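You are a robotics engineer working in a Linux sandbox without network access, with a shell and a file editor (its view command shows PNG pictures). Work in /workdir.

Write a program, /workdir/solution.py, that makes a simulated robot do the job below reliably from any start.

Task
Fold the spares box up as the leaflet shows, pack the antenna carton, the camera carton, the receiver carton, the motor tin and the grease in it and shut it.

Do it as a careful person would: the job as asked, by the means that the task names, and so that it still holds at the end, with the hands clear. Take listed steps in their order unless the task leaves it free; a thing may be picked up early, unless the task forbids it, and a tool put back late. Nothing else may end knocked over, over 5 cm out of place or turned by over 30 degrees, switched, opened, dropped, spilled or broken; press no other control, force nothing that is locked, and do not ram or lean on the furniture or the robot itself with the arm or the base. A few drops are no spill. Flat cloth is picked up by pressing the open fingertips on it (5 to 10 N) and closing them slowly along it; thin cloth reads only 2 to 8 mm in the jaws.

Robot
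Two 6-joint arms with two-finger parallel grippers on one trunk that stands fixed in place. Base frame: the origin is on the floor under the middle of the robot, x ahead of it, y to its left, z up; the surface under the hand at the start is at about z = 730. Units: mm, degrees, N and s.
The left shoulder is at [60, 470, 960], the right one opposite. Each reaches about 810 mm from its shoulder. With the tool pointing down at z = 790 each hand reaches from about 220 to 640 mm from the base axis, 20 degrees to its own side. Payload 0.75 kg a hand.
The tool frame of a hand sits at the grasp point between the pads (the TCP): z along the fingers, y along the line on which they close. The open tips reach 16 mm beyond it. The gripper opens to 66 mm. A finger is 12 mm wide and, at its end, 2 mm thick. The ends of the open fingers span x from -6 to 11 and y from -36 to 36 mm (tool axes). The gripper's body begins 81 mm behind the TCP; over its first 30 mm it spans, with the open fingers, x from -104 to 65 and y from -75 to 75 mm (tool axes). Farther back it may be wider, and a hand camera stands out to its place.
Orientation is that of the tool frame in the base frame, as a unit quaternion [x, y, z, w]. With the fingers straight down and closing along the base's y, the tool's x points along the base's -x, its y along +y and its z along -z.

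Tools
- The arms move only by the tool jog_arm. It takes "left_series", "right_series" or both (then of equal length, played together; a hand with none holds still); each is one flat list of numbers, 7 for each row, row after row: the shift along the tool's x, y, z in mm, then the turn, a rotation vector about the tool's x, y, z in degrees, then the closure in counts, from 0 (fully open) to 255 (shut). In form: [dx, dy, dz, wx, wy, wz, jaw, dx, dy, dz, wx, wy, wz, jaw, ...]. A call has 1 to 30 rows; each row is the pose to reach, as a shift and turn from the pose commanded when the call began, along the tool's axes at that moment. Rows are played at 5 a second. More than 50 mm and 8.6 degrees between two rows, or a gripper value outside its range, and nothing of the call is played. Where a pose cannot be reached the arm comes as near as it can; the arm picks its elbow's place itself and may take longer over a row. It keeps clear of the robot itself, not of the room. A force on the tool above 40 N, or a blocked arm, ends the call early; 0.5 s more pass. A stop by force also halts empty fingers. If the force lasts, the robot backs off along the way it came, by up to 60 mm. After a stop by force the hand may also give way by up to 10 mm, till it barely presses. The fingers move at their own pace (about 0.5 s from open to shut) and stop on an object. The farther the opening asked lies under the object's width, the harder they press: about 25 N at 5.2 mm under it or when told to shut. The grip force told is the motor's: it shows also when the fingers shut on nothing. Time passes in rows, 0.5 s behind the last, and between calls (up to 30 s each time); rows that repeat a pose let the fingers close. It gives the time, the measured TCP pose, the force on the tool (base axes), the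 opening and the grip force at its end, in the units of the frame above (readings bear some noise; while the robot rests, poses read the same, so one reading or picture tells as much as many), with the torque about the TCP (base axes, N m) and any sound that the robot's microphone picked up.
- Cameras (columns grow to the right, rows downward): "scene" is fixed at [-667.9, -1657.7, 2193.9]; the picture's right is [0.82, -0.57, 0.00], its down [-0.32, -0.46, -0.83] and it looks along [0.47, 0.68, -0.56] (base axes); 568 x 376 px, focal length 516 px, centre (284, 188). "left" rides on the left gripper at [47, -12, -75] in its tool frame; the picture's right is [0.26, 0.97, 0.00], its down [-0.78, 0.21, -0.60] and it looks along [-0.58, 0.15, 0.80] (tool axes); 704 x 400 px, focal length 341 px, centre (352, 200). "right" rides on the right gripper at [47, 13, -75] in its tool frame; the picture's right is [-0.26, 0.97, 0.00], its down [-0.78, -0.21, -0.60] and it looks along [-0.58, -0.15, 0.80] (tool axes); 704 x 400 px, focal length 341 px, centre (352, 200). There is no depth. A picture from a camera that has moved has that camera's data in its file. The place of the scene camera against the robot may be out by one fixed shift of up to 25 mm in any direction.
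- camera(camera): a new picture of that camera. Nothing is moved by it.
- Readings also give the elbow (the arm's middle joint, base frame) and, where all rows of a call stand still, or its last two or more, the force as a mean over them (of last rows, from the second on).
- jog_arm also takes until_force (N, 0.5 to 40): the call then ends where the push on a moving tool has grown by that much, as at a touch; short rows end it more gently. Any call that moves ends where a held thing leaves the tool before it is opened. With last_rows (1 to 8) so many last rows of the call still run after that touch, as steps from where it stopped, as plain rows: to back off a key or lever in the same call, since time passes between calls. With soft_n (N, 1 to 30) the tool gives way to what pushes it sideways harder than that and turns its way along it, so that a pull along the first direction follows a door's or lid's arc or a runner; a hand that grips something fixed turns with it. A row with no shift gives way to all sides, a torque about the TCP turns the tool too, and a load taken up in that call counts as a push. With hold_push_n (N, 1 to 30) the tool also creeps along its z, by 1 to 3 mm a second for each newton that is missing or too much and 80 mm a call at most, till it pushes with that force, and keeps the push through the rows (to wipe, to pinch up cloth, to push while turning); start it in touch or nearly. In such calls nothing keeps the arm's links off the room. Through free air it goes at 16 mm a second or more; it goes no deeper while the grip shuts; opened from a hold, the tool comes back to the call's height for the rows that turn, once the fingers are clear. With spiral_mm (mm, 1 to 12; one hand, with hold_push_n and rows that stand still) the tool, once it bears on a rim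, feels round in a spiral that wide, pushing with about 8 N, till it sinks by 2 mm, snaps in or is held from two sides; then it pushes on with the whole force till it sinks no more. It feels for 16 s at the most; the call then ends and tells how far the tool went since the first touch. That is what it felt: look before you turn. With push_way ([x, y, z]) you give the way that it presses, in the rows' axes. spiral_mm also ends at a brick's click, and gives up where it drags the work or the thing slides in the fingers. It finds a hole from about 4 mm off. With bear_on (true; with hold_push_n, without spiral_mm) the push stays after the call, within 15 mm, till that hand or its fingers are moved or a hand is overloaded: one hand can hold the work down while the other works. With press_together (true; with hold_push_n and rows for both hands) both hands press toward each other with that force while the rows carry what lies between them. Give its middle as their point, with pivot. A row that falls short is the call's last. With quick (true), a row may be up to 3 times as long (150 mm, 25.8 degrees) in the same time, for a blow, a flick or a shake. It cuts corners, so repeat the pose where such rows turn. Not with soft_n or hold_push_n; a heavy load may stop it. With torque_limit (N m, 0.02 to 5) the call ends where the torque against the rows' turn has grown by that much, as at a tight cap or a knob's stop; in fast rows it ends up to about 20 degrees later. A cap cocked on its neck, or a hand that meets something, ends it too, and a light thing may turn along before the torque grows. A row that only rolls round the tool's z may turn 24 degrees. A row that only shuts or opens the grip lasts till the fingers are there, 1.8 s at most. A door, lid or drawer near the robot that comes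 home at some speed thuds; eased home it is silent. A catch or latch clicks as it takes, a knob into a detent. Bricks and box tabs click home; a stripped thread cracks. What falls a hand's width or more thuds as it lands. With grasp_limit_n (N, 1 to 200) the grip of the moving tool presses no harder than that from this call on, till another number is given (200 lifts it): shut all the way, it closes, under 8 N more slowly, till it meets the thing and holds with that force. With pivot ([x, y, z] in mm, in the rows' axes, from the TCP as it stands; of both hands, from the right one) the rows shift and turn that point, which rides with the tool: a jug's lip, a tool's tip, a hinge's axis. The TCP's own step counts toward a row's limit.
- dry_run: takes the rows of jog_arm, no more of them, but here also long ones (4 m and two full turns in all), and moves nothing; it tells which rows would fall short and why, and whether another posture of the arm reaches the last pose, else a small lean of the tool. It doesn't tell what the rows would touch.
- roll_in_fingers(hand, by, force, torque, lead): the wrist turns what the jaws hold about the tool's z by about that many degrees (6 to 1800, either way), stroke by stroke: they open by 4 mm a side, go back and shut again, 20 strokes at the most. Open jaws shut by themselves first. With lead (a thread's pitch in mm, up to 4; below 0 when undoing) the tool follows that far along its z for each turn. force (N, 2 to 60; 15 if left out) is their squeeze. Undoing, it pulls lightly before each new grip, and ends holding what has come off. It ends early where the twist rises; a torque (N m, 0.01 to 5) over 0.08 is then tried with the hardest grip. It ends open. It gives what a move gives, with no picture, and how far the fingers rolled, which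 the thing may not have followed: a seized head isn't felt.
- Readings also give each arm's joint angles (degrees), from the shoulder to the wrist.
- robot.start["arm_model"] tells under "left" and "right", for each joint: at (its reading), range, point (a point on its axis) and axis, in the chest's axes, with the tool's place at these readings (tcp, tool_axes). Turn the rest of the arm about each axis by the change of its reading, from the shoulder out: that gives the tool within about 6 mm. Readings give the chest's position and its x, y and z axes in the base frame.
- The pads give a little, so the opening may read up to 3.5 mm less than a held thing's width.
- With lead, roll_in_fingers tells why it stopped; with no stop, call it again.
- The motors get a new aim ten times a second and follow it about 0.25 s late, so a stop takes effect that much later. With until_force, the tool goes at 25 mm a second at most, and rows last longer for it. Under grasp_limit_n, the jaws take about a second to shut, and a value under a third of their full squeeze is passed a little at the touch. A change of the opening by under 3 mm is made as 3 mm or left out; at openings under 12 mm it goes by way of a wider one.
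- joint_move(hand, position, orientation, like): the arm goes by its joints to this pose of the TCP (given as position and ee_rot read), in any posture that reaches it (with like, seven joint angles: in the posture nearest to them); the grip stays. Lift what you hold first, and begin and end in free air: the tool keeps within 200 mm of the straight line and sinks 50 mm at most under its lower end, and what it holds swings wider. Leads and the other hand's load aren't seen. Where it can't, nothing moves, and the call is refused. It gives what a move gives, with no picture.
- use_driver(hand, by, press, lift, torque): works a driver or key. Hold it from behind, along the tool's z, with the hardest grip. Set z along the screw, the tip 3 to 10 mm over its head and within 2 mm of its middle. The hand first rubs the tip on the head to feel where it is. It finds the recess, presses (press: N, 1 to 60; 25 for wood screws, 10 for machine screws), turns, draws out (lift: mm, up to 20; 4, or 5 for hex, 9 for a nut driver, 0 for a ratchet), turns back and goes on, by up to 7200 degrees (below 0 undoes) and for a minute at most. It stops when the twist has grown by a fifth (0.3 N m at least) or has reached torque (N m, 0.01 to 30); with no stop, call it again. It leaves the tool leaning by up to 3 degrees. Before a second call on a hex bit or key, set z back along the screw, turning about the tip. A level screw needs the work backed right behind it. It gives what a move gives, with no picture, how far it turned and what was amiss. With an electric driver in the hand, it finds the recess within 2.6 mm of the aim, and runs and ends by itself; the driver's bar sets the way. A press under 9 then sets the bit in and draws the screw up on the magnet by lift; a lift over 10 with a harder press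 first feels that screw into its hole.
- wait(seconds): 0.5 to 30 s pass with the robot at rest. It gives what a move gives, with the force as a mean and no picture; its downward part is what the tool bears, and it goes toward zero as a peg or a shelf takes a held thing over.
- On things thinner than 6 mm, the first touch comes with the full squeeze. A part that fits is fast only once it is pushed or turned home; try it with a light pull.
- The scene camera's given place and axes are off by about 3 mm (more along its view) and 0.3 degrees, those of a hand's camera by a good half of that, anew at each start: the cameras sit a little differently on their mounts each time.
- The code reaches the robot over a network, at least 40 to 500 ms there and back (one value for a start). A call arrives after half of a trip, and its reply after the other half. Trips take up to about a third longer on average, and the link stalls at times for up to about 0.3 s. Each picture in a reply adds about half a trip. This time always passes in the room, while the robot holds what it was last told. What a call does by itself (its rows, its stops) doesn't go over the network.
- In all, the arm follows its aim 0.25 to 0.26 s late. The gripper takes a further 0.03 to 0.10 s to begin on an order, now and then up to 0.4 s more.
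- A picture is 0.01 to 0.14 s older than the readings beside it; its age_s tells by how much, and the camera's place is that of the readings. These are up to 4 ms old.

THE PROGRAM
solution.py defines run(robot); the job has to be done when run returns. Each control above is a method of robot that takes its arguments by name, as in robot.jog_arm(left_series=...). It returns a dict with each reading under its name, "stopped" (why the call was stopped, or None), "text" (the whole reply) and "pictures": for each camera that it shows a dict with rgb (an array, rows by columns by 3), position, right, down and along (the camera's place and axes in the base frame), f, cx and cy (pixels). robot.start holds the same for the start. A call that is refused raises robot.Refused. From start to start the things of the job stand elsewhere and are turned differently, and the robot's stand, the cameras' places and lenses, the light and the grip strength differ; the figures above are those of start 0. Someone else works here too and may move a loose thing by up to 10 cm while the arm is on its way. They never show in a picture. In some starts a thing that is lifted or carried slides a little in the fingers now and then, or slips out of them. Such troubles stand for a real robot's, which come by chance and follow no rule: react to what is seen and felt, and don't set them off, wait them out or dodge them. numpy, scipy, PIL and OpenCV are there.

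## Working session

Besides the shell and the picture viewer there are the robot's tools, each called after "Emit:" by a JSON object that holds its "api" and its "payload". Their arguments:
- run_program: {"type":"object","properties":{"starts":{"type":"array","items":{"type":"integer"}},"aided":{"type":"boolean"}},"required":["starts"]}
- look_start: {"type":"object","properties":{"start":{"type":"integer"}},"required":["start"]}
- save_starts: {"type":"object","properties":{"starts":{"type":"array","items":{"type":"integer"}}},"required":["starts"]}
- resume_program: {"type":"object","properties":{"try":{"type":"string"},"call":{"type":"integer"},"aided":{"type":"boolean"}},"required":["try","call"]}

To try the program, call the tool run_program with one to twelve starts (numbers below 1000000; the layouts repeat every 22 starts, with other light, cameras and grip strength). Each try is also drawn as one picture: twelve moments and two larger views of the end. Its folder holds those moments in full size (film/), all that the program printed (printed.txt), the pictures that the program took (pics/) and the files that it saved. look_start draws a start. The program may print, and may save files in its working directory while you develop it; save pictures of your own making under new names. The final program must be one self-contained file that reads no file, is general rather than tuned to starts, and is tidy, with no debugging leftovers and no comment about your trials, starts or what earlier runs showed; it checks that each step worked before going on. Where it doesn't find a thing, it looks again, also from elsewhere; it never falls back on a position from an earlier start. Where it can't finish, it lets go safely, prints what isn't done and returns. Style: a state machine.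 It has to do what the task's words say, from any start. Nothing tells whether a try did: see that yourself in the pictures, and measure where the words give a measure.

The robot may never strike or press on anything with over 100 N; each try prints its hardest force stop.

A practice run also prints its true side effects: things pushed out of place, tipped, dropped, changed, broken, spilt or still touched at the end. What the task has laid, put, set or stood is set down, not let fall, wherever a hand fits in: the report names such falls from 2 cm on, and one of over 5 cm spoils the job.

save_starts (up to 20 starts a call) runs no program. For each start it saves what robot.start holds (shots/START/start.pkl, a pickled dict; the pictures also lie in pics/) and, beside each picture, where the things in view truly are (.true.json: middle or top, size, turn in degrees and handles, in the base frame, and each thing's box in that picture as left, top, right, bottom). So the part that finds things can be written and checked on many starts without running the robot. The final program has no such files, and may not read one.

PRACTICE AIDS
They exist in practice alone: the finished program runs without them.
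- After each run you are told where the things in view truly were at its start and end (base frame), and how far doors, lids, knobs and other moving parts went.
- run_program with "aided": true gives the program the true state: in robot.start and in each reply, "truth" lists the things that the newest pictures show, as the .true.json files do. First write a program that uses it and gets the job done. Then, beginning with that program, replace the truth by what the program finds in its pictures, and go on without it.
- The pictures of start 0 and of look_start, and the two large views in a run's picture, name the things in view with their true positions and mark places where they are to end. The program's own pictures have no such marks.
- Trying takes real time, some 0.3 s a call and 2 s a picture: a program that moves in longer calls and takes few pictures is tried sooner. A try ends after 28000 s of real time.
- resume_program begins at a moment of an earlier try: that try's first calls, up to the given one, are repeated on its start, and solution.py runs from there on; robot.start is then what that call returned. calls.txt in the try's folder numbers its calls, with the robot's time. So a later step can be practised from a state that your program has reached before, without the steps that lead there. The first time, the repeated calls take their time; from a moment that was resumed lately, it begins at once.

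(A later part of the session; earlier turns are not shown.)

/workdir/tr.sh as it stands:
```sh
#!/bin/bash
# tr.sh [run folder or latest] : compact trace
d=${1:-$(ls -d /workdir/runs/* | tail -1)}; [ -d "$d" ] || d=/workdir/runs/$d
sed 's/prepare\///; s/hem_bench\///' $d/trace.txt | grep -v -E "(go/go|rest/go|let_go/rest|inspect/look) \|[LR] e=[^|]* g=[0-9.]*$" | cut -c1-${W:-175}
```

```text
            ~~~~~~~~~~~~~~~~~^^^^^^^^^^^^^^^^^^^^^^^^
  File "solution.py", line 637, in agreement
    contents = self.silhouette([apply(pose, CONTENTS)] * (angles["front wall"] > 80 > angles["back wall"]))
                               ~~~~~~~~~~~~~~~~~~~~~~~~^~~~~~~~~~~~~~~~~~~~~~~~~~~~~~~~~~~~~~~~~~~~~~~~~~~
TypeError: can't multiply sequence by non-int of type 'numpy.bool'

HEM t=652 CAL1 CLE5 SID3 EAR7 HEM2

start 20: the program ran to its end; ended at 653 s after 270 calls; force stops 0; side effects: race tray tipped; race tray was pushed out of place; spares box is still touched; race tray is still touched; picture: runs/066_start20/film.png
truly, at the start (base frame, mm): spares box middle [334.0, 172.0, 731.0], turned -101.0 degrees; antenna carton middle [447.0, -136.0, 740.0], turned -61.0 degrees; spares box inside top [336.0, 171.0, 733.0], turned -101.0 degrees; camera carton middle [430.0, 358.0, 740.0], turned 39.0 degrees; receiver carton middle [442.0, 437.0, 739.0], turned -97.0 degrees; motor tin middle [422.0, -36.0, 741.0], turned -137.0 degrees; grease middle [564.0, 24.0, 740.0], turned -149.0 degrees; spares box left side middle [355.0, 279.0, 731.0], turned to 0.0 degrees (shut 90.0, open 0.0); spares box left front ear middle [269.0, 295.0, 731.0], turned to -0.0 degrees (shut 90.0, open 0.0); spares box left back ear middle [437.0, 263.0, 731.0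], turned to 0.0 degrees (shut 90.0, open 0.0); spares box right side middle [314.0, 65.0, 731.0], turned to 0.0 degrees (shut 90.0, open 0.0); spares box front wall middle [251.0, 188.0, 731.0], turned to -0.0 degrees (shut 90.0, open 0.0); spares box right front ear middle [229.0, 81.0, 731.0], turned to -0.0 degrees (shut 90.0, open 0.0); spares box wall top middle [226.0, 192.0, 731.0], turned to -0.0 degrees (shut 90.0, open 0.0); spares box right back ear middle [396.0, 49.0, 731.0], turned to 0.0 degrees (shut 90.0, open 0.0); spares box inner wall middle [201.0, 197.0, 731.0], turned to 0.0 degrees (shut 90.0, open 0.0)
truly, at the end (base frame, mm): spares box middle [334.0, -66.0, 731.0], turned -1.0 degrees; antenna carton middle [394.0, -409.0, 740.0], turned -61.0 degrees; spares box inside top [334.0, -64.0, 733.0], turned -1.0 degrees; camera carton middle [430.0, 358.0, 740.0], turned 39.0 degrees; receiver carton middle [442.0, 437.0, 739.0], turned -97.0 degrees; motor tin middle [410.0, -306.0, 741.0], turned -136.0 degrees; grease middle [475.0, -465.0, 740.0], turned -149.0 degrees; spares box back wall middle [335.0, 18.0, 731.0], turned to 0.2 degrees (shut 90.0, open 0.0); spares box right back ear middle [396.0, -9.0, 754.0], turned to 91.8 degrees (shut 90.0, open 0.0); spares box left back ear middle [271.0, -8.0, 756.0], turned to 91.8 degrees (shut 90.0, open 0.0); race tray middle [239.0, -145.0, 974.0], turned -61.0 degrees; spares box right side middle [420.0, -67.0, 754.0], turned to 90.0 degrees (shut 90.0, open 0.0); spares box left side middle [245.0, -65.0, 754.0], turned to 84.8 degrees (shut 90.0, open 0.0); spares box right front ear middle [391.0, -130.0, 754.0], turned to 80.8 degrees (shut 90.0, open 0.0); spares box left front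 ear middle [273.0, -128.0, 756.0], turned to 80.6 degrees (shut 90.0, open 0.0); spares box lid middle [336.0, 97.0, 732.0], turned to -0.1 degrees (shut 90.0, open 0.0)
truly, parts that move: spares box left side turns from 90 (shut) to 0 (open) degrees: 0 at the start, -0.1 to 161.6 on the way, 84.8 at the end; spares box left front ear turns from 90 (shut) to 0 (open) degrees: -0 at the start, -78.8 to 151.9 on the way, 80.6 at the end; spares box left back ear turns from 90 (shut) to 0 (open) degrees: 0 at the start, -78.9 to 172 on the way, 91.8 at the end; spares box right side turns from 90 (shut) to 0 (open) degrees: 0 at the start, -0.1 to 161.4 on the way, 90 at the end; spares box front wall turns from 90 (shut) to 0 (open) degrees: -0 at the start, -0 to 0.2 on the way, -0 at the end; spares box right front ear turns from 90 (shut) to 0 (open) degrees: -0 at the start, -78.9 to 151.9 on the way, 80.8 at the end; spares box wall top turns from 90 (shut) to 0 (open) degrees: -0 at the start, -0 to -0 on the way, -0 at the end; spares box right back ear turns from 90 (shut) to 0 (open) degrees: 0 at the start, -78.9 to 172.1 on the way, 91.8 at the end
", line 84, in measure
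    t0=time.process_time(); f=measure0(*a); o=f"  #{S['n']} fit trust={f.trust:.3f} {time.process_time()-t0:.1f}s"
                              ~~~~~~~~^^^^
  File "solution.py", line 712, in measure
    trust = picture.agreement(best.pose, best.angles) * (best.found > 50 and best.share > 0.5)
            ~~~~~~~~~~~~~~~~~^^^^^^^^^^^^^^^^^^^^^^^^
  File "solution.py", line 637, in agreement
    contents = self.silhouette([apply(pose, CONTENTS)] * (angles["front wall"] > 80 > angles["back wall"]))
                               ~~~~~~~~~~~~~~~~~~~~~~~~^~~~~~~~~~~~~~~~~~~~~~~~~~~~~~~~~~~~~~~~~~~~~~~~~~~
TypeError: can't multiply sequence by non-int of type 'numpy.bool'

HEM t=653 CAL1 CLE4 SID3 EAR7 HEM2

start 21: the program ran to its end; ended at 761 s after 334 calls; force stops 0; side effects: spares box is still touched; picture: runs/066_start21/film.png
truly, at the start (base frame, mm): spares box middle [351.0, 19.0, 731.0], turned -54.0 degrees; antenna carton middle [472.0, -127.0, 740.0], turned 12.0 degrees; spares box inside top [352.0, 20.0, 733.0], turned -54.0 degrees; camera carton middle [559.0, 357.0, 740.0], turned -95.0 degrees; receiver carton middle [359.0, 266.0, 739.0], turned 121.0 degrees; motor tin middle [423.0, -209.0, 741.0], turned -160.0 degrees; grease middle [557.0, -120.0, 740.0], turned -85.0 degrees; spares box right front ear middle [344.0, -120.0, 731.0], turned to -0.0 degrees (shut 90.0, open 0.0); spares box right side middle [415.0, -70.0, 731.0], turned to 0.0 degrees (shut 90.0, open 0.0); spares box left back ear middle [356.0, 156.0, 731.0], turned to 0.0 degrees (shut 90.0, open 0.0); spares box left side middle [288.0, 108.0, 731.0], turned to 0.0 degrees (shut 90.0, open 0.0); spares box front wall middle [282.0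, -30.0, 731.0], turned to -0.0 degrees (shut 90.0, open 0.0); spares box right back ear middle [482.0, -21.0, 731.0], turned to 0.0 degrees (shut 90.0, open 0.0); spares box wall top middle [261.0, -45.0, 731.0], turned to -0.0 degrees (shut 90.0, open 0.0); spares box inner wall middle [241.0, -60.0, 731.0], turned to 0.0 degrees (shut 90.0, open 0.0); spares box back wall middle [420.0, 68.0, 731.0], turned to -0.0 degrees (shut 90.0, open 0.0)
truly, at the end (base frame, mm): spares box middle [323.0, -70.0, 731.0], turned 0.0 degrees; antenna carton middle [411.0, -418.0, 740.0], turned 12.0 degrees; spares box inside top [323.0, -68.0, 733.0], turned 0.0 degrees; camera carton middle [559.0, 357.0, 740.0], turned -95.0 degrees; motor tin middle [432.0, -314.0, 741.0], turned -160.0 degrees; grease middle [498.0, -378.0, 740.0], turned -92.0 degrees; spares box back wall middle [323.0, 14.0, 731.0], turned to 0.2 degrees (shut 90.0, open 0.0); spares box right back ear middle [384.0, -13.0, 754.0], turned to 92.1 degrees (shut 90.0, open 0.0); spares box left back ear middle [261.0, -12.0, 755.0], turned to 92.1 degrees (shut 90.0, open 0.0); spares box right side middle [409.0, -71.0, 754.0], turned to 90.0 degrees (shut 90.0, open 0.0); spares box left side middle [235.0, -69.0, 754.0], turned to 87.4 degrees (shut 90.0, open 0.0); spares box right front ear middle [380.0, -134.0, 754.0], turned to 80.1 degrees (shut 90.0, open 0.0); spares box left front ear middle [263.0, -133.0, 755.0], turned to 79.3 degrees (shut 90.0, open 0.0); spares box lid middle [324.0, 93.0, 732.0], turned to 0.0 degrees (shut 90.0, open 0.0); spares box front wall middle [322.0, -154.0, 732.0], turned to 0.1 degrees (shut 90.0, open 0.0); spares box wall top middle [322.0, -180.0,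 732.0], turned to 5.1 degrees (shut 90.0, open 0.0)
truly, parts that move: spares box right front ear turns from 90 (shut) to 0 (open) degrees: -0 at the start, -78.9 to 149.8 on the way, 80.1 at the end; spares box right side turns from 90 (shut) to 0 (open) degrees: 0 at the start, 0 to 161.6 on the way, 90 at the end; spares box left back ear turns from 90 (shut) to 0 (open) degrees: 0 at the start, -78.8 to 172 on the way, 92.1 at the end; spares box left side turns from 90 (shut) to 0 (open) degrees: 0 at the start, 0 to 161.7 on the way, 87.4 at the end; spares box front wall turns from 90 (shut) to 0 (open) degrees: -0 at the start, -0 to 8.6 on the way, 0.1 at the end; spares box right back ear turns from 90 (shut) to 0 (open) degrees: 0 at the start, -78.9 to 172 on the way, 92.1 at the end; spares box wall top turns from 90 (shut) to 0 (open) degrees: -0 at the start, -0 to 21.1 on the way, 5.1 at the end; spares box inner wall turns from 90 (shut) to 0 (open) degrees: 0 at the start, -1.6 to 14.5 on the way, -1.6 at the end
#92 Trouble while trying to make room for folding: the grease is not well in the fingers
", line 84, in measure
    t0=time.process_time(); f=measure0(*a); o=f"  #{S['n']} fit trust={f.trust:.3f} {time.process_time()-t0:.1f}s"
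                              ~~~~~~~~^^^^
  File "solution.py", line 712, in measure
    trust = picture.agreement(best.pose, best.angles) * (best.found > 50 and best.share > 0.5)
            ~~~~~~~~~~~~~~~~~^^^^^^^^^^^^^^^^^^^^^^^^
  File "solution.py", line 637, in agreement
    contents = self.silhouette([apply(pose, CONTENTS)] * (angles["front wall"] > 80 > angles["back wall"]))
                               ~~~~~~~~~~~~~~~~~~~~~~~~^~~~~~~~~~~~~~~~~~~~~~~~~~~~~~~~~~~~~~~~~~~~~~~~~~~
TypeError: can't multiply sequence by non-int of type 'numpy.bool'

HEM t=761 CAL1 CLE6 SID4 EAR7 HEM2

start 0: the program ran to its end; ended at 604 s after 269 calls; force stops 0; side effects: spares box is still touched; picture: runs/066_start0/film.png
truly, at the start (base frame, mm): spares box middle [375.0, 87.0, 731.0], turned -68.0 degrees; antenna carton middle [629.0, -168.0, 740.0], turned -55.0 degrees; spares box inside top [377.0, 87.0, 733.0], turned -68.0 degrees; camera carton middle [567.0, 302.0, 740.0], turned 47.0 degrees; receiver carton middle [573.0, 422.0, 739.0], turned 50.0 degrees; motor tin middle [317.0, -136.0, 741.0], turned 135.0 degrees; grease middle [564.0, -16.0, 740.0], turned 156.0 degrees; spares box left back ear middle [413.0, 219.0, 731.0], turned to 0.0 degrees (shut 90.0, open 0.0); spares box left side middle [335.0, 188.0, 731.0], turned to 0.0 degrees (shut 90.0, open 0.0); spares box left lid wing middle [494.0, 239.0, 731.0], turned to 0.0 degrees (shut 90.0, open 0.0); spares box left front ear middle [255.0, 156.0, 731.0], turned to -0.0 degrees (shut 90.0, open 0.0); spares box back wall middle [454.0, 118.0, 731.0], turned to -0.0 degrees (shut 90.0, open 0.0); spares box lid middle [527.0, 147.0, 731.0], turned to -0.0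 degrees (shut 90.0, open 0.0); spares box front wall middle [297.0, 56.0, 731.0], turned to -0.0 degrees (shut 90.0, open 0.0); spares box lid flap middle [597.0, 174.0, 731.0], turned to 0.0 degrees (shut 90.0, open 0.0); spares box wall top middle [273.0, 46.0, 731.0], turned to -0.0 degrees (shut 90.0, open 0.0)
truly, at the end (base frame, mm): spares box middle [331.0, -67.0, 731.0], turned -1.0 degrees; antenna carton middle [503.0, -458.0, 740.0], turned -53.0 degrees; spares box inside top [331.0, -65.0, 733.0], turned -1.0 degrees; motor tin middle [509.0, -345.0, 741.0], turned 135.0 degrees; grease middle [336.0, -465.0, 740.0], turned 155.0 degrees; spares box back wall middle [332.0, 17.0, 731.0], turned to 0.2 degrees (shut 90.0, open 0.0); spares box right back ear middle [393.0, -11.0, 754.0], turned to 91.5 degrees (shut 90.0, open 0.0); spares box left back ear middle [271.0, -8.0, 754.0], turned to 90.8 degrees (shut 90.0, open 0.0); spares box right side middle [417.0, -69.0, 754.0], turned to 90.1 degrees (shut 90.0, open 0.0); spares box left side middle [244.0, -65.0, 754.0], turned to 89.9 degrees (shut 90.0, open 0.0); spares box right front ear middle [388.0, -131.0, 754.0], turned to 80.5 degrees (shut 90.0, open 0.0); spares box left front ear middle [271.0, -129.0, 754.0], turned to 80.0 degrees (shut 90.0, open 0.0); spares box lid middle [334.0, 96.0, 732.0], turned to -0.1 degrees (shut 90.0, open 0.0); spares box front wall middle [329.0, -151.0, 732.0], turned to 0.6 degrees (shut 90.0, open 0.0); spares box wall top middle [329.0, -177.0, 732.0], turned to -0.0 degrees (shut 90.0, open 0.0); spares box right lid wing middle [432.0, 97.0, 732.0], turned to 0.0 degrees (shut 90.0, open 0.0)
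truly, parts that move: spares box left back ear turns from 90 (shut) to 0 (open) degrees: 0 at the start, -78.9 to 172 on the way, 90.8 at the end; spares box left side turns from 90 (shut) to 0 (open) degrees: 0 at the start, 0 to 161.6 on the way, 89.9 at the end; spares box left lid wing turns from 90 (shut) to 0 (open) degrees: 0 at the start, 0 to 0 on the way, 0 at the end; spares box left front ear turns from 90 (shut) to 0 (open) degrees: -0 at the start, -78.9 to 151.7 on the way, 80 at the end; spares box back wall turns from 90 (shut) to 0 (open) degrees: -0 at the start, -0 to 0.3 on the way, 0.2 at the end; spares box lid turns from 90 (shut) to 0 (open) degrees: -0 at the start, -0.1 to -0 on the way, -0.1 at the end; spares box front wall turns from 90 (shut) to 0 (open) degrees: -0 at the start, -0 to 12.8 on the way, 0.6 at the end; spares box lid flap turns from 90 (shut) to 0 (open) degrees: 0 at the start, 0 to 0 on the way, -0 at the end
", line 84, in measure
    t0=time.process_time(); f=measure0(*a); o=f"  #{S['n']} fit trust={f.trust:.3f} {time.process_time()-t0:.1f}s"
                              ~~~~~~~~^^^^
  File "solution.py", line 712, in measure
    trust = picture.agreement(best.pose, best.angles) * (best.found > 50 and best.share > 0.5)
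            ~~~~~~~~~~~~~~~~~^^^^^^^^^^^^^^^^^^^^^^^^
  File "solution.py", line 637, in agreement
    contents = self.silhouette([apply(pose, CONTENTS)] * (angles["front wall"] > 80 > angles["back wall"]))
                               ~~~~~~~~~~~~~~~~~~~~~~~~^~~~~~~~~~~~~~~~~~~~~~~~~~~~~~~~~~~~~~~~~~~~~~~~~~~
TypeError: can't multiply sequence by non-int of type 'numpy.bool'

HEM t=604 CAL1 CLE4 SID3 EAR7 HEM2

start 2: the program ran to its end; ended at 647 s after 302 calls; force stops 0; side effects: spares box is still touched; picture: runs/066_start2/film.png
truly, at the start (base frame, mm): spares box middle [308.0, 96.0, 731.0], turned -74.0 degrees; antenna carton middle [294.0, -204.0, 740.0], turned 119.0 degrees; spares box inside top [309.0, 96.0, 733.0], turned -74.0 degrees; camera carton middle [503.0, 334.0, 740.0], turned -23.0 degrees; receiver carton middle [572.0, 224.0, 739.0], turned -26.0 degrees; motor tin middle [467.0, -123.0, 741.0], turned -31.0 degrees; grease middle [375.0, -107.0, 740.0], turned 128.0 degrees; spares box left back ear middle [358.0, 224.0, 731.0], turned to 0.0 degrees (shut 90.0, open 0.0); spares box left side middle [278.0, 201.0, 731.0], turned to 0.0 degrees (shut 90.0, open 0.0); spares box left lid wing middle [440.0, 236.0, 731.0], turned to 0.0 degrees (shut 90.0, open 0.0); spares box back wall middle [389.0, 119.0, 731.0], turned to -0.0 degrees (shut 90.0, open 0.0); spares box right side middle [337.0, -9.0, 731.0], turned to 0.0 degrees (shut 90.0, open 0.0); spares box right back ear middle [418.0, 14.0, 731.0], turned to 0.0 degrees (shut 90.0, open 0.0); spares box lid middle [465.0, 141.0, 731.0], turned to -0.0 degrees (shut 90.0, open 0.0); spares box right front ear middle [254.0, -33.0, 731.0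], turned to -0.0 degrees (shut 90.0, open 0.0); spares box left front ear middle [194.0, 177.0, 731.0], turned to -0.0 degrees (shut 90.0, open 0.0)
truly, at the end (base frame, mm): spares box middle [324.0, -66.0, 731.0], turned -1.0 degrees; antenna carton middle [422.0, -410.0, 740.0], turned 119.0 degrees; spares box inside top [324.0, -64.0, 733.0], turned -1.0 degrees; camera carton middle [503.0, 334.0, 740.0], turned -23.0 degrees; receiver carton middle [337.0, 436.0, 739.0], turned -25.0 degrees; motor tin middle [439.0, -306.0, 741.0], turned -29.0 degrees; grease middle [508.0, -362.0, 740.0], turned 132.0 degrees; spares box back wall middle [325.0, 18.0, 731.0], turned to 0.2 degrees (shut 90.0, open 0.0); spares box right back ear middle [388.0, -9.0, 757.0], turned to 91.4 degrees (shut 90.0, open 0.0); spares box left back ear middle [261.0, -7.0, 757.0], turned to 91.2 degrees (shut 90.0, open 0.0); spares box right side middle [413.0, -67.0, 754.0], turned to 83.7 degrees (shut 90.0, open 0.0); spares box left side middle [234.0, -65.0, 754.0], turned to 82.8 degrees (shut 90.0, open 0.0); spares box front wall middle [323.0, -144.0, 747.0], turned to 42.4 degrees (shut 90.0, open 0.0); spares box right front ear middle [384.0, -130.0, 757.0], turned to 79.8 degrees (shut 90.0, open 0.0); spares box lid middle [326.0, 97.0, 732.0], turned to -0.0 degrees (shut 90.0, open 0.0); spares box left front ear middle [262.0, -129.0, 757.0], turned to 79.1 degrees (shut 90.0, open 0.0)
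truly, parts that move: spares box left back ear turns from 90 (shut) to 0 (open) degrees: 0 at the start, -78.9 to 172 on the way, 91.2 at the end; spares box left side turns from 90 (shut) to 0 (open) degrees: 0 at the start, 0 to 161.5 on the way, 82.8 at the end; spares box left lid wing turns from 90 (shut) to 0 (open) degrees: 0 at the start, 0 to 0 on the way, 0 at the end; spares box back wall turns from 90 (shut) to 0 (open) degrees: -0 at the start, -0.4 to 0.2 on the way, 0.2 at the end; spares box right side turns from 90 (shut) to 0 (open) degrees: 0 at the start, -0.1 to 161.7 on the way, 83.7 at the end; spares box right back ear turns from 90 (shut) to 0 (open) degrees: 0 at the start, -78.9 to 172 on the way, 91.4 at the end; spares box lid turns from 90 (shut) to 0 (open) degrees: -0 at the start, -0.1 to 0.1 on the way, -0 at the end; spares box right front ear turns from 90 (shut) to 0 (open) degrees: -0 at the start, -78.9 to 150.4 on the way, 79.8 at the end
#97 Trouble while trying to make room for folding: the grease is not well in the fingers
", line 84, in measure
    t0=time.process_time(); f=measure0(*a); o=f"  #{S['n']} fit trust={f.trust:.3f} {time.process_time()-t0:.1f}s"
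                              ~~~~~~~~^^^^
  File "solution.py", line 712, in measure
    trust = picture.agreement(best.pose, best.angles) * (best.found > 50 and best.share > 0.5)
            ~~~~~~~~~~~~~~~~~^^^^^^^^^^^^^^^^^^^^^^^^
  File "solution.py", line 637, in agreement
    contents = self.silhouette([apply(pose, CONTENTS)] * (angles["front wall"] > 80 > angles["back wall"]))
                               ~~~~~~~~~~~~~~~~~~~~~~~~^~~~~~~~~~~~~~~~~~~~~~~~~~~~~~~~~~~~~~~~~~~~~~~~~~~
TypeError: can't multiply sequence by non-int of type 'numpy.bool'

HEM t=647 CAL1 CLE6 SID3 EAR7 HEM2

start 3: the program ran to its end; ended at 606 s after 266 calls; force stops 0; side effects: spares box is still touched; picture: runs/066_start3/film.png
truly, at the start (base frame, mm): spares box middle [361.0, 155.0, 731.0], turned -76.0 degrees; antenna carton middle [514.0, -11.0, 740.0], turned 19.0 degrees; spares box inside top [362.0, 155.0, 733.0], turned -76.0 degrees; camera carton middle [337.0, 360.0, 740.0], turned -125.0 degrees; receiver carton middle [411.0, 456.0, 739.0], turned -151.0 degrees; motor tin middle [381.0, -151.0, 741.0], turned -135.0 degrees; grease middle [493.0, -242.0, 740.0], turned 21.0 degrees; spares box left back ear middle [415.0, 281.0, 731.0], turned to 0.0 degrees (shut 90.0, open 0.0); spares box left lid wing middle [497.0, 291.0, 731.0], turned to 0.0 degrees (shut 90.0, open 0.0); spares box left side middle [334.0, 261.0, 731.0], turned to 0.0 degrees (shut 90.0, open 0.0); spares box right front ear middle [303.0, 28.0, 731.0], turned to -0.0 degrees (shut 90.0, open 0.0); spares box right side middle [388.0, 49.0, 731.0], turned to 0.0 degrees (shut 90.0, open 0.0); spares box back wall middle [442.0, 176.0, 731.0], turned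 to -0.0 degrees (shut 90.0, open 0.0); spares box left front ear middle [250.0, 239.0, 731.0], turned to -0.0 degrees (shut 90.0, open 0.0); spares box lid middle [519.0, 195.0, 731.0], turned to -0.0 degrees (shut 90.0, open 0.0); spares box inner wall middle [229.0, 122.0, 731.0], turned to 0.0 degrees (shut 90.0, open 0.0)
truly, at the end (base frame, mm): spares box middle [324.0, -61.0, 731.0], turned 0.0 degrees; antenna carton middle [465.0, -428.0, 740.0], turned 49.0 degrees; spares box inside top [324.0, -59.0, 733.0], turned 0.0 degrees; camera carton middle [337.0, 360.0, 740.0], turned -125.0 degrees; receiver carton middle [411.0, 456.0, 739.0], turned -151.0 degrees; motor tin middle [507.0, -332.0, 741.0], turned -135.0 degrees; grease middle [493.0, -242.0, 740.0], turned 21.0 degrees; spares box back wall middle [324.0, 23.0, 731.0], turned to 0.2 degrees (shut 90.0, open 0.0); spares box right back ear middle [386.0, -4.0, 754.0], turned to 91.7 degrees (shut 90.0, open 0.0); spares box left back ear middle [263.0, -3.0, 754.0], turned to 91.7 degrees (shut 90.0, open 0.0); spares box right side middle [411.0, -61.0, 754.0], turned to 89.3 degrees (shut 90.0, open 0.0); spares box left side middle [237.0, -61.0, 754.0], turned to 88.7 degrees (shut 90.0, open 0.0); spares box right front ear middle [382.0, -124.0, 754.0], turned to 80.1 degrees (shut 90.0, open 0.0); spares box left front ear middle [265.0, -124.0, 755.0], turned to 79.6 degrees (shut 90.0, open 0.0); spares box front wall middle [324.0, -145.0, 732.0], turned to -0.0 degrees (shut 90.0, open 0.0); spares box lid middle [325.0, 102.0, 732.0], turned to -0.0 degrees (shut 90.0, open 0.0)
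truly, parts that move: spares box left back ear turns from 90 (shut) to 0 (open) degrees: 0 at the start, -78.9 to 172 on the way, 91.7 at the end; spares box left lid wing turns from 90 (shut) to 0 (open) degrees: 0 at the start, 0 to 0.1 on the way, 0.1 at the end; spares box left side turns from 90 (shut) to 0 (open) degrees: 0 at the start, -0.1 to 161.7 on the way, 88.7 at the end; spares box right front ear turns from 90 (shut) to 0 (open) degrees: -0 at the start, -77.8 to 150.6 on the way, 80.1 at the end; spares box right side turns from 90 (shut) to 0 (open) degrees: 0 at the start, 0 to 160.8 on the way, 89.3 at the end; spares box back wall turns from 90 (shut) to 0 (open) degrees: -0 at the start, -0.5 to 0.2 on the way, 0.2 at the end; spares box left front ear turns from 90 (shut) to 0 (open) degrees: -0 at the start, -78.9 to 150.1 on the way, 79.6 at the end; spares box lid turns from 90 (shut) to 0 (open) degrees: -0 at the start, -0 to 0.2 on the way, -0 at the end
", line 84, in measure
    t0=time.process_time(); f=measure0(*a); o=f"  #{S['n']} fit trust={f.trust:.3f} {time.process_time()-t0:.1f}s"
                              ~~~~~~~~^^^^
  File "solution.py", line 712, in measure
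    trust = picture.agreement(best.pose, best.angles) * (best.found > 50 and best.share > 0.5)
            ~~~~~~~~~~~~~~~~~^^^^^^^^^^^^^^^^^^^^^^^^
  File "solution.py", line 637, in agreement
    contents = self.silhouette([apply(pose, CONTENTS)] * (angles["front wall"] > 80 > angles["back wall"]))
                               ~~~~~~~~~~~~~~~~~~~~~~~~^~~~~~~~~~~~~~~~~~~~~~~~~~~~~~~~~~~~~~~~~~~~~~~~~~~
TypeError: can't multiply sequence by non-int of type 'numpy.bool'

HEM t=606 CAL1 CLE3 SID3 EAR7 HEM2

start 4: the program ran to its end; ended at 715 s after 276 calls; force stops 0; side effects: spares box is still touched; picture: runs/066_start4/film.png
truly, at the start (base frame, mm): spares box middle [306.0, 45.0, 731.0], turned -102.0 degrees; antenna carton middle [436.0, -210.0, 740.0], turned 95.0 degrees; spares box inside top [308.0, 44.0, 733.0], turned -102.0 degrees; camera carton middle [386.0, 413.0, 740.0], turned -13.0 degrees; receiver carton middle [518.0, 201.0, 739.0], turned 29.0 degrees; motor tin middle [348.0, -220.0, 741.0], turned 74.0 degrees; grease middle [535.0, -132.0, 740.0], turned -91.0 degrees; spares box left side middle [328.0, 151.0, 731.0], turned to 0.0 degrees (shut 90.0, open 0.0); spares box left back ear middle [410.0, 134.0, 731.0], turned to 0.0 degrees (shut 90.0, open 0.0); spares box right back ear middle [365.0, -79.0, 731.0], turned to 0.0 degrees (shut 90.0, open 0.0); spares box right side middle [283.0, -62.0, 731.0], turned to 0.0 degrees (shut 90.0, open 0.0); spares box left front ear middle [244.0, 169.0, 731.0], turned to -0.0 degrees (shut 90.0, open 0.0); spares box right lid wing middle [448.0, -86.0, 731.0], turned to 0.0 degrees (shut 90.0, open 0.0); spares box left lid wing middle [489.0,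 107.0, 731.0], turned to 0.0 degrees (shut 90.0, open 0.0); spares box right front ear middle [198.0, -44.0, 731.0], turned to -0.0 degrees (shut 90.0, open 0.0); spares box back wall middle [388.0, 27.0, 731.0], turned to -0.0 degrees (shut 90.0, open 0.0)
truly, at the end (base frame, mm): spares box middle [331.0, -62.0, 731.0], turned -1.0 degrees; antenna carton middle [422.0, -404.0, 740.0], turned 95.0 degrees; spares box inside top [331.0, -60.0, 733.0], turned -1.0 degrees; receiver carton middle [455.0, 345.0, 739.0], turned 29.0 degrees; motor tin middle [512.0, -459.0, 741.0], turned 74.0 degrees; grease middle [391.0, -309.0, 740.0], turned -91.0 degrees; spares box back wall middle [332.0, 22.0, 731.0], turned to 0.1 degrees (shut 90.0, open 0.0); spares box right back ear middle [392.0, -6.0, 754.0], turned to 94.1 degrees (shut 90.0, open 0.0); spares box left back ear middle [269.0, -4.0, 755.0], turned to 92.3 degrees (shut 90.0, open 0.0); spares box right side middle [417.0, -63.0, 754.0], turned to 90.3 degrees (shut 90.0, open 0.0); spares box left side middle [243.0, -61.0, 754.0], turned to 86.3 degrees (shut 90.0, open 0.0); spares box right front ear middle [388.0, -125.0, 754.0], turned to 81.2 degrees (shut 90.0, open 0.0); spares box left front ear middle [270.0, -124.0, 756.0], turned to 79.9 degrees (shut 90.0, open 0.0); spares box lid middle [333.0, 101.0, 732.0], turned to -0.1 degrees (shut 90.0, open 0.0); spares box front wall middle [330.0, -146.0, 732.0], turned to 0.1 degrees (shut 90.0, open 0.0); spares box wall top middle [329.0, -172.0, 732.0], turned to 2.9 degrees (shut 90.0, open 0.0)
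truly, parts that move: spares box left side turns from 90 (shut) to 0 (open) degrees: 0 at the start, -0.1 to 161.4 on the way, 86.3 at the end; spares box left back ear turns from 90 (shut) to 0 (open) degrees: 0 at the start, -78.9 to 172 on the way, 92.3 at the end; spares box right back ear turns from 90 (shut) to 0 (open) degrees: 0 at the start, -78.9 to 172 on the way, 94.1 at the end; spares box right side turns from 90 (shut) to 0 (open) degrees: 0 at the start, 0 to 161.6 on the way, 90.3 at the end; spares box left front ear turns from 90 (shut) to 0 (open) degrees: -0 at the start, -78.9 to 148.9 on the way, 79.9 at the end; spares box right lid wing turns from 90 (shut) to 0 (open) degrees: 0 at the start, 0 to 0 on the way, 0 at the end; spares box left lid wing turns from 90 (shut) to 0 (open) degrees: 0 at the start, 0 to 0.1 on the way, 0 at the end; spares box right front ear turns from 90 (shut) to 0 (open) degrees: -0 at the start, -78.9 to 151.5 on the way, 81.2 at the end
", line 84, in measure
    t0=time.process_time(); f=measure0(*a); o=f"  #{S['n']} fit trust={f.trust:.3f} {time.process_time()-t0:.1f}s"
                              ~~~~~~~~^^^^
  File "solution.py", line 712, in measure
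    trust = picture.agreement(best.pose, best.angles) * (best.found > 50 and best.share > 0.5)
            ~~~~~~~~~~~~~~~~~^^^^^^^^^^^^^^^^^^^^^^^^
  File "solution.py", line 637, in agreement
    contents = self.silhouette([apply(pose, CONTENTS)] * (angles["front wall"] > 80 > angles["back wall"]))
                               ~~~~~~~~~~~~~~~~~~~~~~~~^~~~~~~~~~~~~~~~~~~~~~~~~~~~~~~~~~~~~~~~~~~~~~~~~~~
TypeError: can't multiply sequence by non-int of type 'numpy.bool'

HEM t=714 CAL1 CLE5 SID3 EAR7 HEM2

start 13: the program ran to its end; ended at 686 s after 298 calls; force stops 0; side effects: spares box is still touched; picture: runs/066_start13/film.png
truly, at the start (base frame, mm): spares box middle [369.0, 60.0, 731.0], turned -78.0 degrees; antenna carton middle [406.0, -144.0, 740.0], turned -11.0 degrees; spares box inside top [371.0, 60.0, 733.0], turned -78.0 degrees; camera carton middle [626.0, 300.0, 740.0], turned -178.0 degrees; receiver carton middle [427.0, 270.0, 739.0], turned 29.0 degrees; motor tin middle [581.0, -152.0, 741.0], turned 175.0 degrees; grease middle [481.0, -224.0, 740.0], turned -106.0 degrees; spares box left side middle [347.0, 167.0, 731.0], turned to 0.0 degrees (shut 90.0, open 0.0); spares box left back ear middle [429.0, 184.0, 731.0], turned to 0.0 degrees (shut 90.0, open 0.0); spares box left front ear middle [262.0, 149.0, 731.0], turned to -0.0 degrees (shut 90.0, open 0.0); spares box back wall middle [451.0, 77.0, 731.0], turned to -0.0 degrees (shut 90.0, open 0.0); spares box left lid wing middle [511.0, 190.0, 731.0], turned to 0.0 degrees (shut 90.0, open 0.0); spares box front wall middle [286.0, 43.0, 731.0], turned to -0.0 degrees (shut 90.0, open 0.0); spares box lid middle [529.0, 94.0, 731.0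], turned to -0.0 degrees (shut 90.0, open 0.0); spares box wall top middle [261.0, 37.0, 731.0], turned to -0.0 degrees (shut 90.0, open 0.0); spares box inner wall middle [236.0, 32.0, 731.0], turned to -0.0 degrees (shut 90.0, open 0.0)
truly, at the end (base frame, mm): spares box middle [331.0, -69.0, 731.0], turned -1.0 degrees; antenna carton middle [517.0, -466.0, 740.0], turned -12.0 degrees; spares box inside top [331.0, -68.0, 733.0], turned -1.0 degrees; camera carton middle [335.0, 340.0, 740.0], turned -178.0 degrees; receiver carton middle [334.0, 436.0, 739.0], turned 29.0 degrees; motor tin middle [507.0, -355.0, 741.0], turned 176.0 degrees; grease middle [427.0, -282.0, 740.0], turned -102.0 degrees; spares box back wall middle [332.0, 15.0, 731.0], turned to 0.2 degrees (shut 90.0, open 0.0); spares box right back ear middle [393.0, -13.0, 754.0], turned to 92.7 degrees (shut 90.0, open 0.0); spares box left back ear middle [269.0, -11.0, 755.0], turned to 92.1 degrees (shut 90.0, open 0.0); spares box right side middle [417.0, -71.0, 754.0], turned to 89.9 degrees (shut 90.0, open 0.0); spares box left side middle [243.0, -68.0, 754.0], turned to 87.3 degrees (shut 90.0, open 0.0); spares box right front ear middle [388.0, -133.0, 754.0], turned to 80.0 degrees (shut 90.0, open 0.0); spares box left front ear middle [270.0, -132.0, 755.0], turned to 79.7 degrees (shut 90.0, open 0.0); spares box lid middle [333.0, 94.0, 732.0], turned to -0.1 degrees (shut 90.0, open 0.0); spares box front wall middle [330.0, -154.0, 732.0], turned to 0.1 degrees (shut 90.0, open 0.0)
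truly, parts that move: spares box left side turns from 90 (shut) to 0 (open) degrees: 0 at the start, -0.1 to 161.5 on the way, 87.3 at the end; spares box left back ear turns from 90 (shut) to 0 (open) degrees: 0 at the start, -78.9 to 172 on the way, 92.1 at the end; spares box left front ear turns from 90 (shut) to 0 (open) degrees: -0 at the start, -78.9 to 149.7 on the way, 79.7 at the end; spares box back wall turns from 90 (shut) to 0 (open) degrees: -0 at the start, -0 to 0.2 on the way, 0.2 at the end; spares box left lid wing turns from 90 (shut) to 0 (open) degrees: 0 at the start, 0 to 0 on the way, 0 at the end; spares box front wall turns from 90 (shut) to 0 (open) degrees: -0 at the start, -0 to 11.1 on the way, 0.1 at the end; spares box lid turns from 90 (shut) to 0 (open) degrees: -0 at the start, -0.1 to -0 on the way, -0.1 at the end; spares box wall top turns from 90 (shut) to 0 (open) degrees: -0 at the start, -0 to 15.3 on the way, 2.5 at the end
#81 Trouble while trying to make room for folding: the grease is not well in the fingers
", line 84, in measure
    t0=time.process_time(); f=measure0(*a); o=f"  #{S['n']} fit trust={f.trust:.3f} {time.process_time()-t0:.1f}s"
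                              ~~~~~~~~^^^^
  File "solution.py", line 712, in measure
    trust = picture.agreement(best.pose, best.angles) * (best.found > 50 and best.share > 0.5)
            ~~~~~~~~~~~~~~~~~^^^^^^^^^^^^^^^^^^^^^^^^
  File "solution.py", line 637, in agreement
    contents = self.silhouette([apply(pose, CONTENTS)] * (angles["front wall"] > 80 > angles["back wall"]))
                               ~~~~~~~~~~~~~~~~~~~~~~~~^~~~~~~~~~~~~~~~~~~~~~~~~~~~~~~~~~~~~~~~~~~~~~~~~~~
TypeError: can't multiply sequence by non-int of type 'numpy.bool'

HEM t=685 CAL1 CLE6 SID3 EAR7 HEM2
```

```bash
cd /workdir; grep -n "CONTENTS" src/*.py; sed -n '/def silhouette/,/def outline/p' src/2_vis.py | head -60; W=220 ./tr.sh 066_start20 | head -150
```

```text
src/2_vis.py:73:CONTENTS = block((-46, 56), (-74, 74), (CARD, 25))
src/2_vis.py:189:        contents = self.silhouette([apply(pose, CONTENTS)] * (angles["front wall"] > 80 > angles["back wall"]))
    def silhouette(self, solids):
        mask, near = np.zeros(self.shape, np.uint8), 3.0
        for solid in solids:
            seen = apply(self.to_camera, solid)
            front, behind = seen[seen[:, 2] > near], seen[seen[:, 2] <= near]
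            if len(front):
                cuts = [a + (b - a) * (a[2] - near) / (a[2] - b[2]) for b in behind for a in front]
                front = np.vstack([front, *cuts])
                fill_hull(mask, self.centre + self.focal * front[:, :2] / front[:, 2:], 1)
        return mask

    @staticmethod
    def sample(image, pixels, method=cv2.INTER_LINEAR):
        pixels = pixels.astype(np.float32)
        return cv2.remap(image, pixels[..., 0], pixels[..., 1], method, borderValue=0)

    def plan(self, image, centre, half, cell, height):
        """The image redrawn on a level square round this point; rows run along x, columns along y."""
        steps = np.arange(-half, half + 1) * cell
        x, y = np.meshgrid(centre[0] + steps, centre[1] + steps, indexing="ij")
        return self.sample(image, self.pixels(np.stack([x, y, np.full_like(x, height)], -1)))

    def cast(self, points, height):
        """Where the rays from the camera through these points meet a level plane."""
        eye = self.camera[:3, 3]
        return (eye + (points - eye) * (eye[2] - height) / np.maximum(eye[2] - points[..., 2:], 1e-3))[..., :2]

    def ground(self, pixel, height):
        return self.cast(apply(self.camera, [*(np.subtract(pixel, self.centre) / self.focal), 1]), height)

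    def outline(self, pose, angles):
== CALIBRATE 0 at call 0
#1 1s swing |L e=[0.9 -44.3 1.7] F=[-4 2 -2] g=66.0
#2 3s swing |R e=[41.8 -301.0 -40.6] F=[5 4 2] g=66.0
#4 9s calibrate/find/look |L e=[-1.1 -0.7 -0.6] F=[-7 11 -5] g=66.0
#6 11s calibrate/look |L e=[1.2 -0.9 -0.4] F=[6 -8 1] g=66.0
  #7 calib left misfit=0 info=70 0.0s err=[-8.0 -3.3 2.0]
#8 16s calibrate/look |L e=[-0.1 1.2 -0.1] F=[-0 -1 2] g=66.0
  #9 calib left misfit=0 info=16 0.0s err=[-6.1 -1.6 0.3]
#10 20s calibrate/look |L e=[1.0 1.8 0.1] F=[1 -1 2] g=66.0
  #11 calib left misfit=0 info=68 0.0s err=[-5.8 -1.5 0.4]
#12 24s calibrate/look |L e=[-0.1 0.1 -0.1] F=[1 -1 2] g=66.0
  #13 calib left misfit=1 info=120 0.1s err=[-5.1 -0.2 0.3]
#14 31s calibrate/look |L e=[-1.2 0.1 -0.6] F=[-1 0 3] g=66.0
  #15 calib left misfit=1 info=26 0.1s err=[-4.2 -1.7 0.2]
#16 38s calibrate/look |L e=[10.6 56.8 6.6] F=[3 -3 -3] g=66.0
#17 44s calibrate/look |L e=[-0.5 0.0 0.2] F=[1 -1 3] g=66.0
  #18 calib left misfit=2 info=41 0.1s err=[-4.3 -1.8 0.2]
#19 48s calibrate/look |L e=[-0.5 0.1 0.2] F=[-5 2 0] g=66.0
  #20 calib left misfit=2 info=31 0.1s err=[-4.2 -2.1 0.2]
#22 57s calibrate/look |R e=[-1.3 1.5 1.2] F=[-7 -13 -4] g=66.0
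  #23 calib right misfit=2 info=64 0.1s err=[-3.6 -0.5 0.3]
#24 60s calibrate/look |R e=[0.8 -2.2 -0.8] F=[1 2 3] g=66.0
  #25 calib right misfit=2 info=13 0.1s err=[-2.3 0.7 0.6]
#26 64s calibrate/look |R e=[1.9 -0.9 -0.6] F=[2 1 3] g=66.0
  #27 calib right misfit=2 info=55 0.2s err=[-1.8 1.2 0.7]
#28 68s calibrate/look |R e=[-0.1 0.4 1.4] F=[1 1 4] g=66.0
  #29 calib right misfit=2 info=52 0.2s err=[-2.6 2.0 0.6]
#30 74s calibrate/look |R e=[-0.3 -0.4 -1.2] F=[1 1 2] g=66.0
  #31 calib right misfit=2 info=73 0.2s err=[-2.5 2.7 0.6]
#32 81s calibrate/look |R e=[-0.6 -0.7 -1.1] F=[-2 -0 3] g=66.0
  #33 calib right misfit=4 info=92 0.2s err=[-2.4 2.3 0.6]
#34 89s calibrate/look |R e=[47.3 -31.3 5.4] F=[-1 -2 2] g=66.0
#35 95s calibrate/look |R e=[0.1 0.5 -0.3] F=[-1 -2 2] g=66.0
  #36 calib right misfit=5 info=41 0.2s err=[-2.7 2.5 0.6]
== CLEAR 0 at call 36
#37 103s survey/look |R e=[1.7 7.1 -4.9] F=[4 4 -2] g=66.0
#38 104s survey/look |R e=[0.2 0.2 1.3] F=[8 8 1] g=66.0
#40 107s survey/look |R e=[-1.2 0.1 0.2] F=[6 3 2] g=66.0
#43 113s survey/look |L e=[-1.4 -0.2 0.5] F=[-6 7 -3] g=66.0
#45 116s survey/look |L e=[1.2 0.4 0.8] F=[7 -4 1] g=66.0
  #46 antenna carton [448 -133 730] err=[2.7 -0.3] 1
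  #46 grease [563 28 730] err=[1.3 0.9] 0
  #46 camera carton [427 363 730] err=[-1.2 1.7] 1
  #46 receiver carton [439 443 730] err=[-1.0 3.2] -2
#48 127s locate/peer/look |R e=[-0.7 0.7 -1.4] F=[-9 -8 -2] g=66.0
  #49 motor tin [419 -33 730] err=[-0.3 0.3] 0
#50 131s locate/peer/look |R e=[1.4 -1.0 -0.8] F=[-0 1 4] g=66.0
  #51 motor tin [420 -32 730] err=[0.0 0.6] 0
#52 136s move/approach/go |R e=[0.1 1.0 0.8] F=[1 0 3] g=66.0
  #53 antenna carton [446 -133 730] err=[1.1 -0.4] 0
#54 138s move/take/go |R e=[1.3 -0.9 0.5] F=[1 1 2] g=39.9
#55 139s move/take/lower |R e=[0.2 0.2 -0.6] F=[1 1 2] g=39.9
#56 140s move/take/lower |R e=[-0.9 0.6 -0.2] F=[0 1 2] g=39.9
#57 142s move/take/lower |R e=[-1.5 0.2 -0.1] F=[-1 -1 2] g=39.9
#58 143s park/move/take |R e=[-1.1 1.0 -0.5] F=[1 0 4] g=22.5
#59 145s park/move |R e=[0.0 0.1 -0.8] F=[2 2 -5] g=22.5 antenna=[447 -136 781]@-61
#60 149s park/move |R e=[-0.1 0.3 -1.0] F=[7 1 -4] g=22.5 antenna=[394 -409 782]@-61
#61 150s park/move/lower |R e=[-0.2 0.5 1.1] F=[1 1 3] g=22.5 antenna=[394 -409 762]@-61
#62 152s park/move/lower |R e=[-0.4 0.2 0.3] F=[1 -1 2] g=22.5 antenna=[394 -409 741]@-61
#63 154s park/move |R e=[0.2 1.1 -1.3] F=[0 -0 -5] g=29.4
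#64 158s locate/peer/look |R e=[0.3 1.4 0.2] F=[-7 -2 1] g=66.0
  #65 antenna carton [394 -407 730] err=[1.8 -1.1] 0
== CLEAR 1 at call 65
#66 163s move/approach/go |R e=[-1.2 0.2 -2.0] F=[-4 -5 2] g=66.0
  #67 motor tin [420 -33 730] err=[0.2 0.4] 0
#68 166s move/take/go |R e=[-0.3 -0.8 0.0] F=[-8 -9 1] g=62.1
#69 168s move/take/lower |R e=[-0.4 -0.9 -0.5] F=[-1 -4 3] g=62.1
#70 169s move/take/lower |R e=[1.1 0.9 1.7] F=[-0 1 3] g=62.1
#71 170s move/take/lower |R e=[-1.0 -0.7 -1.5] F=[-3 -3 3] g=62.1
#72 172s park/move/take |R e=[-1.0 -0.6 -1.9] F=[-5 -7 4] g=44.4
#73 173s park/move |R e=[0.1 0.7 -0.7] F=[1 2 -6] g=44.4 motor=[422 -35 782]@-137
#74 178s park/move |R e=[1.4 0.8 -1.1] F=[7 3 -5] g=44.4 motor=[412 -305 783]@-136
#75 179s park/move/lower |R e=[-1.0 0.6 0.5] F=[2 1 2] g=44.4 motor=[410 -305 762]@-136
#76 180s park/move/lower |R e=[-1.4 0.3 0.6] F=[-1 -0 2] g=44.4 motor=[410 -305 742]@-136
#77 183s park/move |R e=[-0.5 1.0 0.0] F=[-0 -0 -6] g=51.3
#78 186s locate/peer/look |R e=[0.6 1.1 0.9] F=[-7 -3 -0] g=66.0
  #79 motor tin [409 -304 730] err=[1.6 -0.8] 0
== CLEAR 2 at call 79
#80 200s move/approach/go |R e=[-1.6 0.5 -0.7] F=[1 1 3] g=66.0
  #81 grease [563 28 730] err=[0.8 1.1] 0
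#82 210s move/take/go |R e=[0.3 -0.2 -0.8] F=[-9 -8 3] g=52.5
#83 211s move/take/lower |R e=[0.2 -1.1 0.0] F=[1 2 3] g=52.5
#84 212s move/take/lower |R e=[0.6 -0.4 -0.5] F=[-8 -9 3] g=52.5
#85 214s move/take/lower |R e=[0.8 -0.3 0.7] F=[-8 -8 4] g=52.5
#86 216s park/move/take |R e=[0.3 1.5 1.3] F=[-8 -8 5] g=36.6 grease=[564 25 740]@-149/2
#87 217s park/move |R e=[-1.2 -0.8 -2.6] F=[12 11 -7] g=36.6 grease=[563 24 779]@-149/2
#88 223s park/move |R e=[-0.9 0.1 -0.6] F=[-5 2 2] g=36.3 grease=[473 -465 783]@-149/2
#89 224s park/move/lower |R e=[-0.3 0.1 0.3] F=[-4 1 3] g=36.3 grease=[473 -465 762]@-149/2
#90 225s park/move/lower |R e=[0.9 0.1 0.6] F=[-5 1 4] g=36.3 grease=[475 -465 742]@-149/2
#91 228s park/move |R e=[-1.2 0.3 -0.1] F=[2 -0 -5] g=41.4 grease=[475 -465 740]@-149
#92 233s locate/peer/look |R e=[-0.0 -0.1 -0.1] F=[-6 -1 0] g=66.0
  #93 grease [476 -463 730] err=[3.0 -0.9] 0
== CLEAR 3 at call 93
== SIDES 0 at call 94
  #96 fit trust=0.992 0.0s err=[-0.0 -0.1 0.6]
#98 244s bring/drag/go |L e=[0.8 -0.4 1.1] F=[1 0 3] g=0.0
#99 248s bring/drag/go |R e=[-2.0 0.1 0.8] F=[-3 -4 3] g=0.0
#100 250s bring/drag |L e=[-0.5 0.2 0.8] F=[-6 4 8] g=0.0 |R e=[-0.5 1.9 1.6] F=[-5 -8 4] g=0.0
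#101 251s bring/drag/press |L e=[0.8 -0.5 0.7] F=[-3 2 11] g=0.0
#102 252s bring/drag/press |L e=[0.9 -0.6 0.6] F=[-4 4 14] g=0.0 box=[336 171 731]@-11
#103 252s bring/drag/press |R e=[0.2 2.7 1.6] F=[-3 -6 6] g=0.0
#104 254s bring/drag/press |R e=[0.3 2.8 1.3] F=[-3 -6 12] g=0.0
#105 254s bring/drag/press |R e=[0.4 2.8 1.3] F=[-5 -7 18] g=0.0
#106 259s bring/drag |L e=[9.7 5.8 0.5] F=[-3 10 17] g=0.0 |R e=[-1.5 3.4 0.6] F=[3 6 5] g=0.0 box=[331 8 731]@-4
#107 261s bring/drag |L e=[0.0 -0.6 -1.0] F=[1 -1 -5] g=0.0 |R e=[1.5 0.2 -0.2] F=[0 -1 -6] g=0.0
  #110 fit trust=0.993 0.0s err=[0.8 -0.6 0.2]
#112 274s bring/drag/go |L e=[1.0 -0.3 0.5] F=[0 -1 2] g=0.0
#113 278s bring/drag/go |R e=[0.3 0.4 0.2] F=[0 0 2] g=0.0
#114 279s bring/drag |L e=[-0.5 1.2 0.8] F=[-4 7 8] g=0.0 |R e=[-0.4 -0.7 0.3] F=[-6 -7 8] g=0.0
#115 280s bring/drag/press |L e=[0.3 1.0 0.6] F=[-6 9 14] g=0.0
#116 281s bring/drag/press |R e=[0.1 -0.7 0.2] F=[-6 -8 12] g=0.0
#117 283s bring/drag |L e=[6.7 2.0 0.6] F=[-0 4 12] g=0.0 |R e=[1.0 -0.2 0.8] F=[4 4 1] g=0.0 box=[330 -1 731]@-2
#118 285s bring/drag |L e=[1.4 0.1 -1.1] F=[0 -1 -5] g=0.0 |R e=[0.9 -0.4 -1.1] F=[0 0 -5] g=0.0
  #121 fit trust=0.993 0.0s err=[0.1 0.6 0.4]
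#126 302s side/prepare |L e=[1.3 -2.2 0.7] F=[-3 5 15] g=0.0
#127 303s press/press |L e=[1.4 -2.2 0.6] F=[-4 5 20] g=0.0
#128 304s press/press |L e=[1.4 -2.2 0.5] F=[-5 5 24] g=0.0
  #130 fit trust=0.992 0.0s err=[-0.2 -0.7 0.3]
#133 312s pry/press/press |R e=[0.6 1.1 0.6] F=[1 1 2] g=66.0
#134 313s pry/press/press |R e=[0.2 0.8 0.6] F=[-1 -2 5] g=66.0
#135 314s pry/press/press |R e=[0.3 0.8 2.6] F=[-4 -5 9] g=66.0 box=[331 -3 731]@-2
#136 315s pry/press/press |R e=[0.3 0.8 4.1] F=[-4 -6 12] g=66.0
#137 317s side/pry/push_on |L e=[1.7 -2.5 0.4] F=[-2 12 24] g=0.0 |R e=[-0.1 -0.1 0.1] F=[-6 -22 9] g=66.0
#138 324s side/pry/push_on |L e=[1.8 -2.4 0.4] F=[1 9 22] g=0.0 |R e=[0.2 0.7 1.7] F=[4 -7 5] g=66.0 RS=45
#139 326s side/pry/push_on |L e=[1.7 -2.3 0.5] F=[-2 3 23] g=0.0 |R e=[-0.5 0.2 -1.1] F=[5 6 -3] g=66.0 RS=18
#143 337s side/sweep |R e=[0.6 3.2 4.7] F=[-3 -6 13] g=19.8 RS=143 RFE=-17 RBE=-17
#144 338s sweep/press/press |R e=[0.6 3.4 3.7] F=[-3 -7 12] g=15.6 RS=147 RFE=-28 RBE=-28
#145 339s sweep/press/press |R e=[0.6 3.1 4.8] F=[-6 -10 14] g=15.6 RS=149 RFE=-35 RBE=-34
#146 340s sweep/press/press |R e=[0.5 2.6 4.1] F=[-4 -6 13] g=15.6 RS=153 RFE=-51 RBE=-51
#147 341s sweep/press/press |R e=[0.7 3.1 3.3] F=[-2 -4 12] g=15.3 RS=158 RFE=-68 RBE=-68
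#148 342s sweep/press/press |R e=[0.6 2.5 4.5] F=[-2 -6 14] g=15.3 RS=160 RFE=-73 RBE=-73
#149 343s sweep/press/press |R e=[0.5 2.3 6.0] F=[-6 -10 19] g=15.6 RS=161 RFE=-78 RBE=-78
#150 344s sweep/press/press |R e=[0.4 2.1 8.2] F=[-9 -13 23] g=15.6 RFE=-79 RBE=-79
#151 348s side/sweep |R e=[-0.8 -0.3 -1.3] F=[0 0 -6] g=63.6 RS=93 RFE=-40 RBE=-40
== SIDES 1 at call 151
  #153 fit trust=0.989 0.2s err=[-0.4 1.1 0.4] RS:92/93 RFE:-41/-40 RBE:-40/-40
#159 366s side/prepare |R e=[0.8 0.2 0.8] F=[-4 -7 17] g=0.0
#160 367s press/press |R e=[0.9 0.3 0.8] F=[-5 -6 21] g=0.0
  #162 fit trust=0.992 0.0s err=[0.8 -0.9 0.4]
#166 377s pry/press/press |L e=[0.4 -0.8 -0.6] F=[-2 3 2] g=66.0
#167 378s pry/press/press |L e=[0.4 -1.1 0.4] F=[-4 6 6] g=66.0
#168 378s pry/press/press |L e=[0.5 -1.1 2.3] F=[-7 10 11] g=66.0 box=[332 -1 731]@-2
#169 381s side/pry/push_on |L e=[0.9 -0.6 0.6] F=[-5 23 9] g=66.0 |R e=[1.3 1.2 0.9] F=[-3 -12 17] g=0.0
#170 387s side/pry/push_on |L e=[1.4 1.3 -1.4] F=[2 10 4] g=66.0 |R e=[1.7 1.1 0.8] F=[-3 -11 19] g=0.0 LS=40
#171 389s side/pry/push_on |L e=[0.1 -0.9 -2.1] F=[6 -5 -4] g=66.0 |R e=[1.6 1.2 0.9] F=[-1 -3 22] g=0.0 LS=16
#175 400s side/sweep |L e=[1.4 -2.4 3.6] F=[-4 8 12] g=20.4 LS=142 LFE=-17 LBE=-17
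#176 401s sweep/press/press |L e=[1.7 -2.3 2.8] F=[-4 7 12] g=16.2 LS=146 LFE=-28 LBE=-28
#177 402s sweep/press/press |L e=[1.6 -1.3 2.0] F=[-4 6 12] g=13.5 LS=150 LFE=-42 LBE=-42
#178 403s sweep/press/press |L e=[1.8 -0.4 1.7] F=[-3 8 11] g=13.2 LS=154 LFE=-56 LBE=-56
#179 404s sweep/press/press |L e=[1.7 -0.8 1.2] F=[-4 7 12] g=13.2 LS=159 LFE=-70 LBE=-70
```

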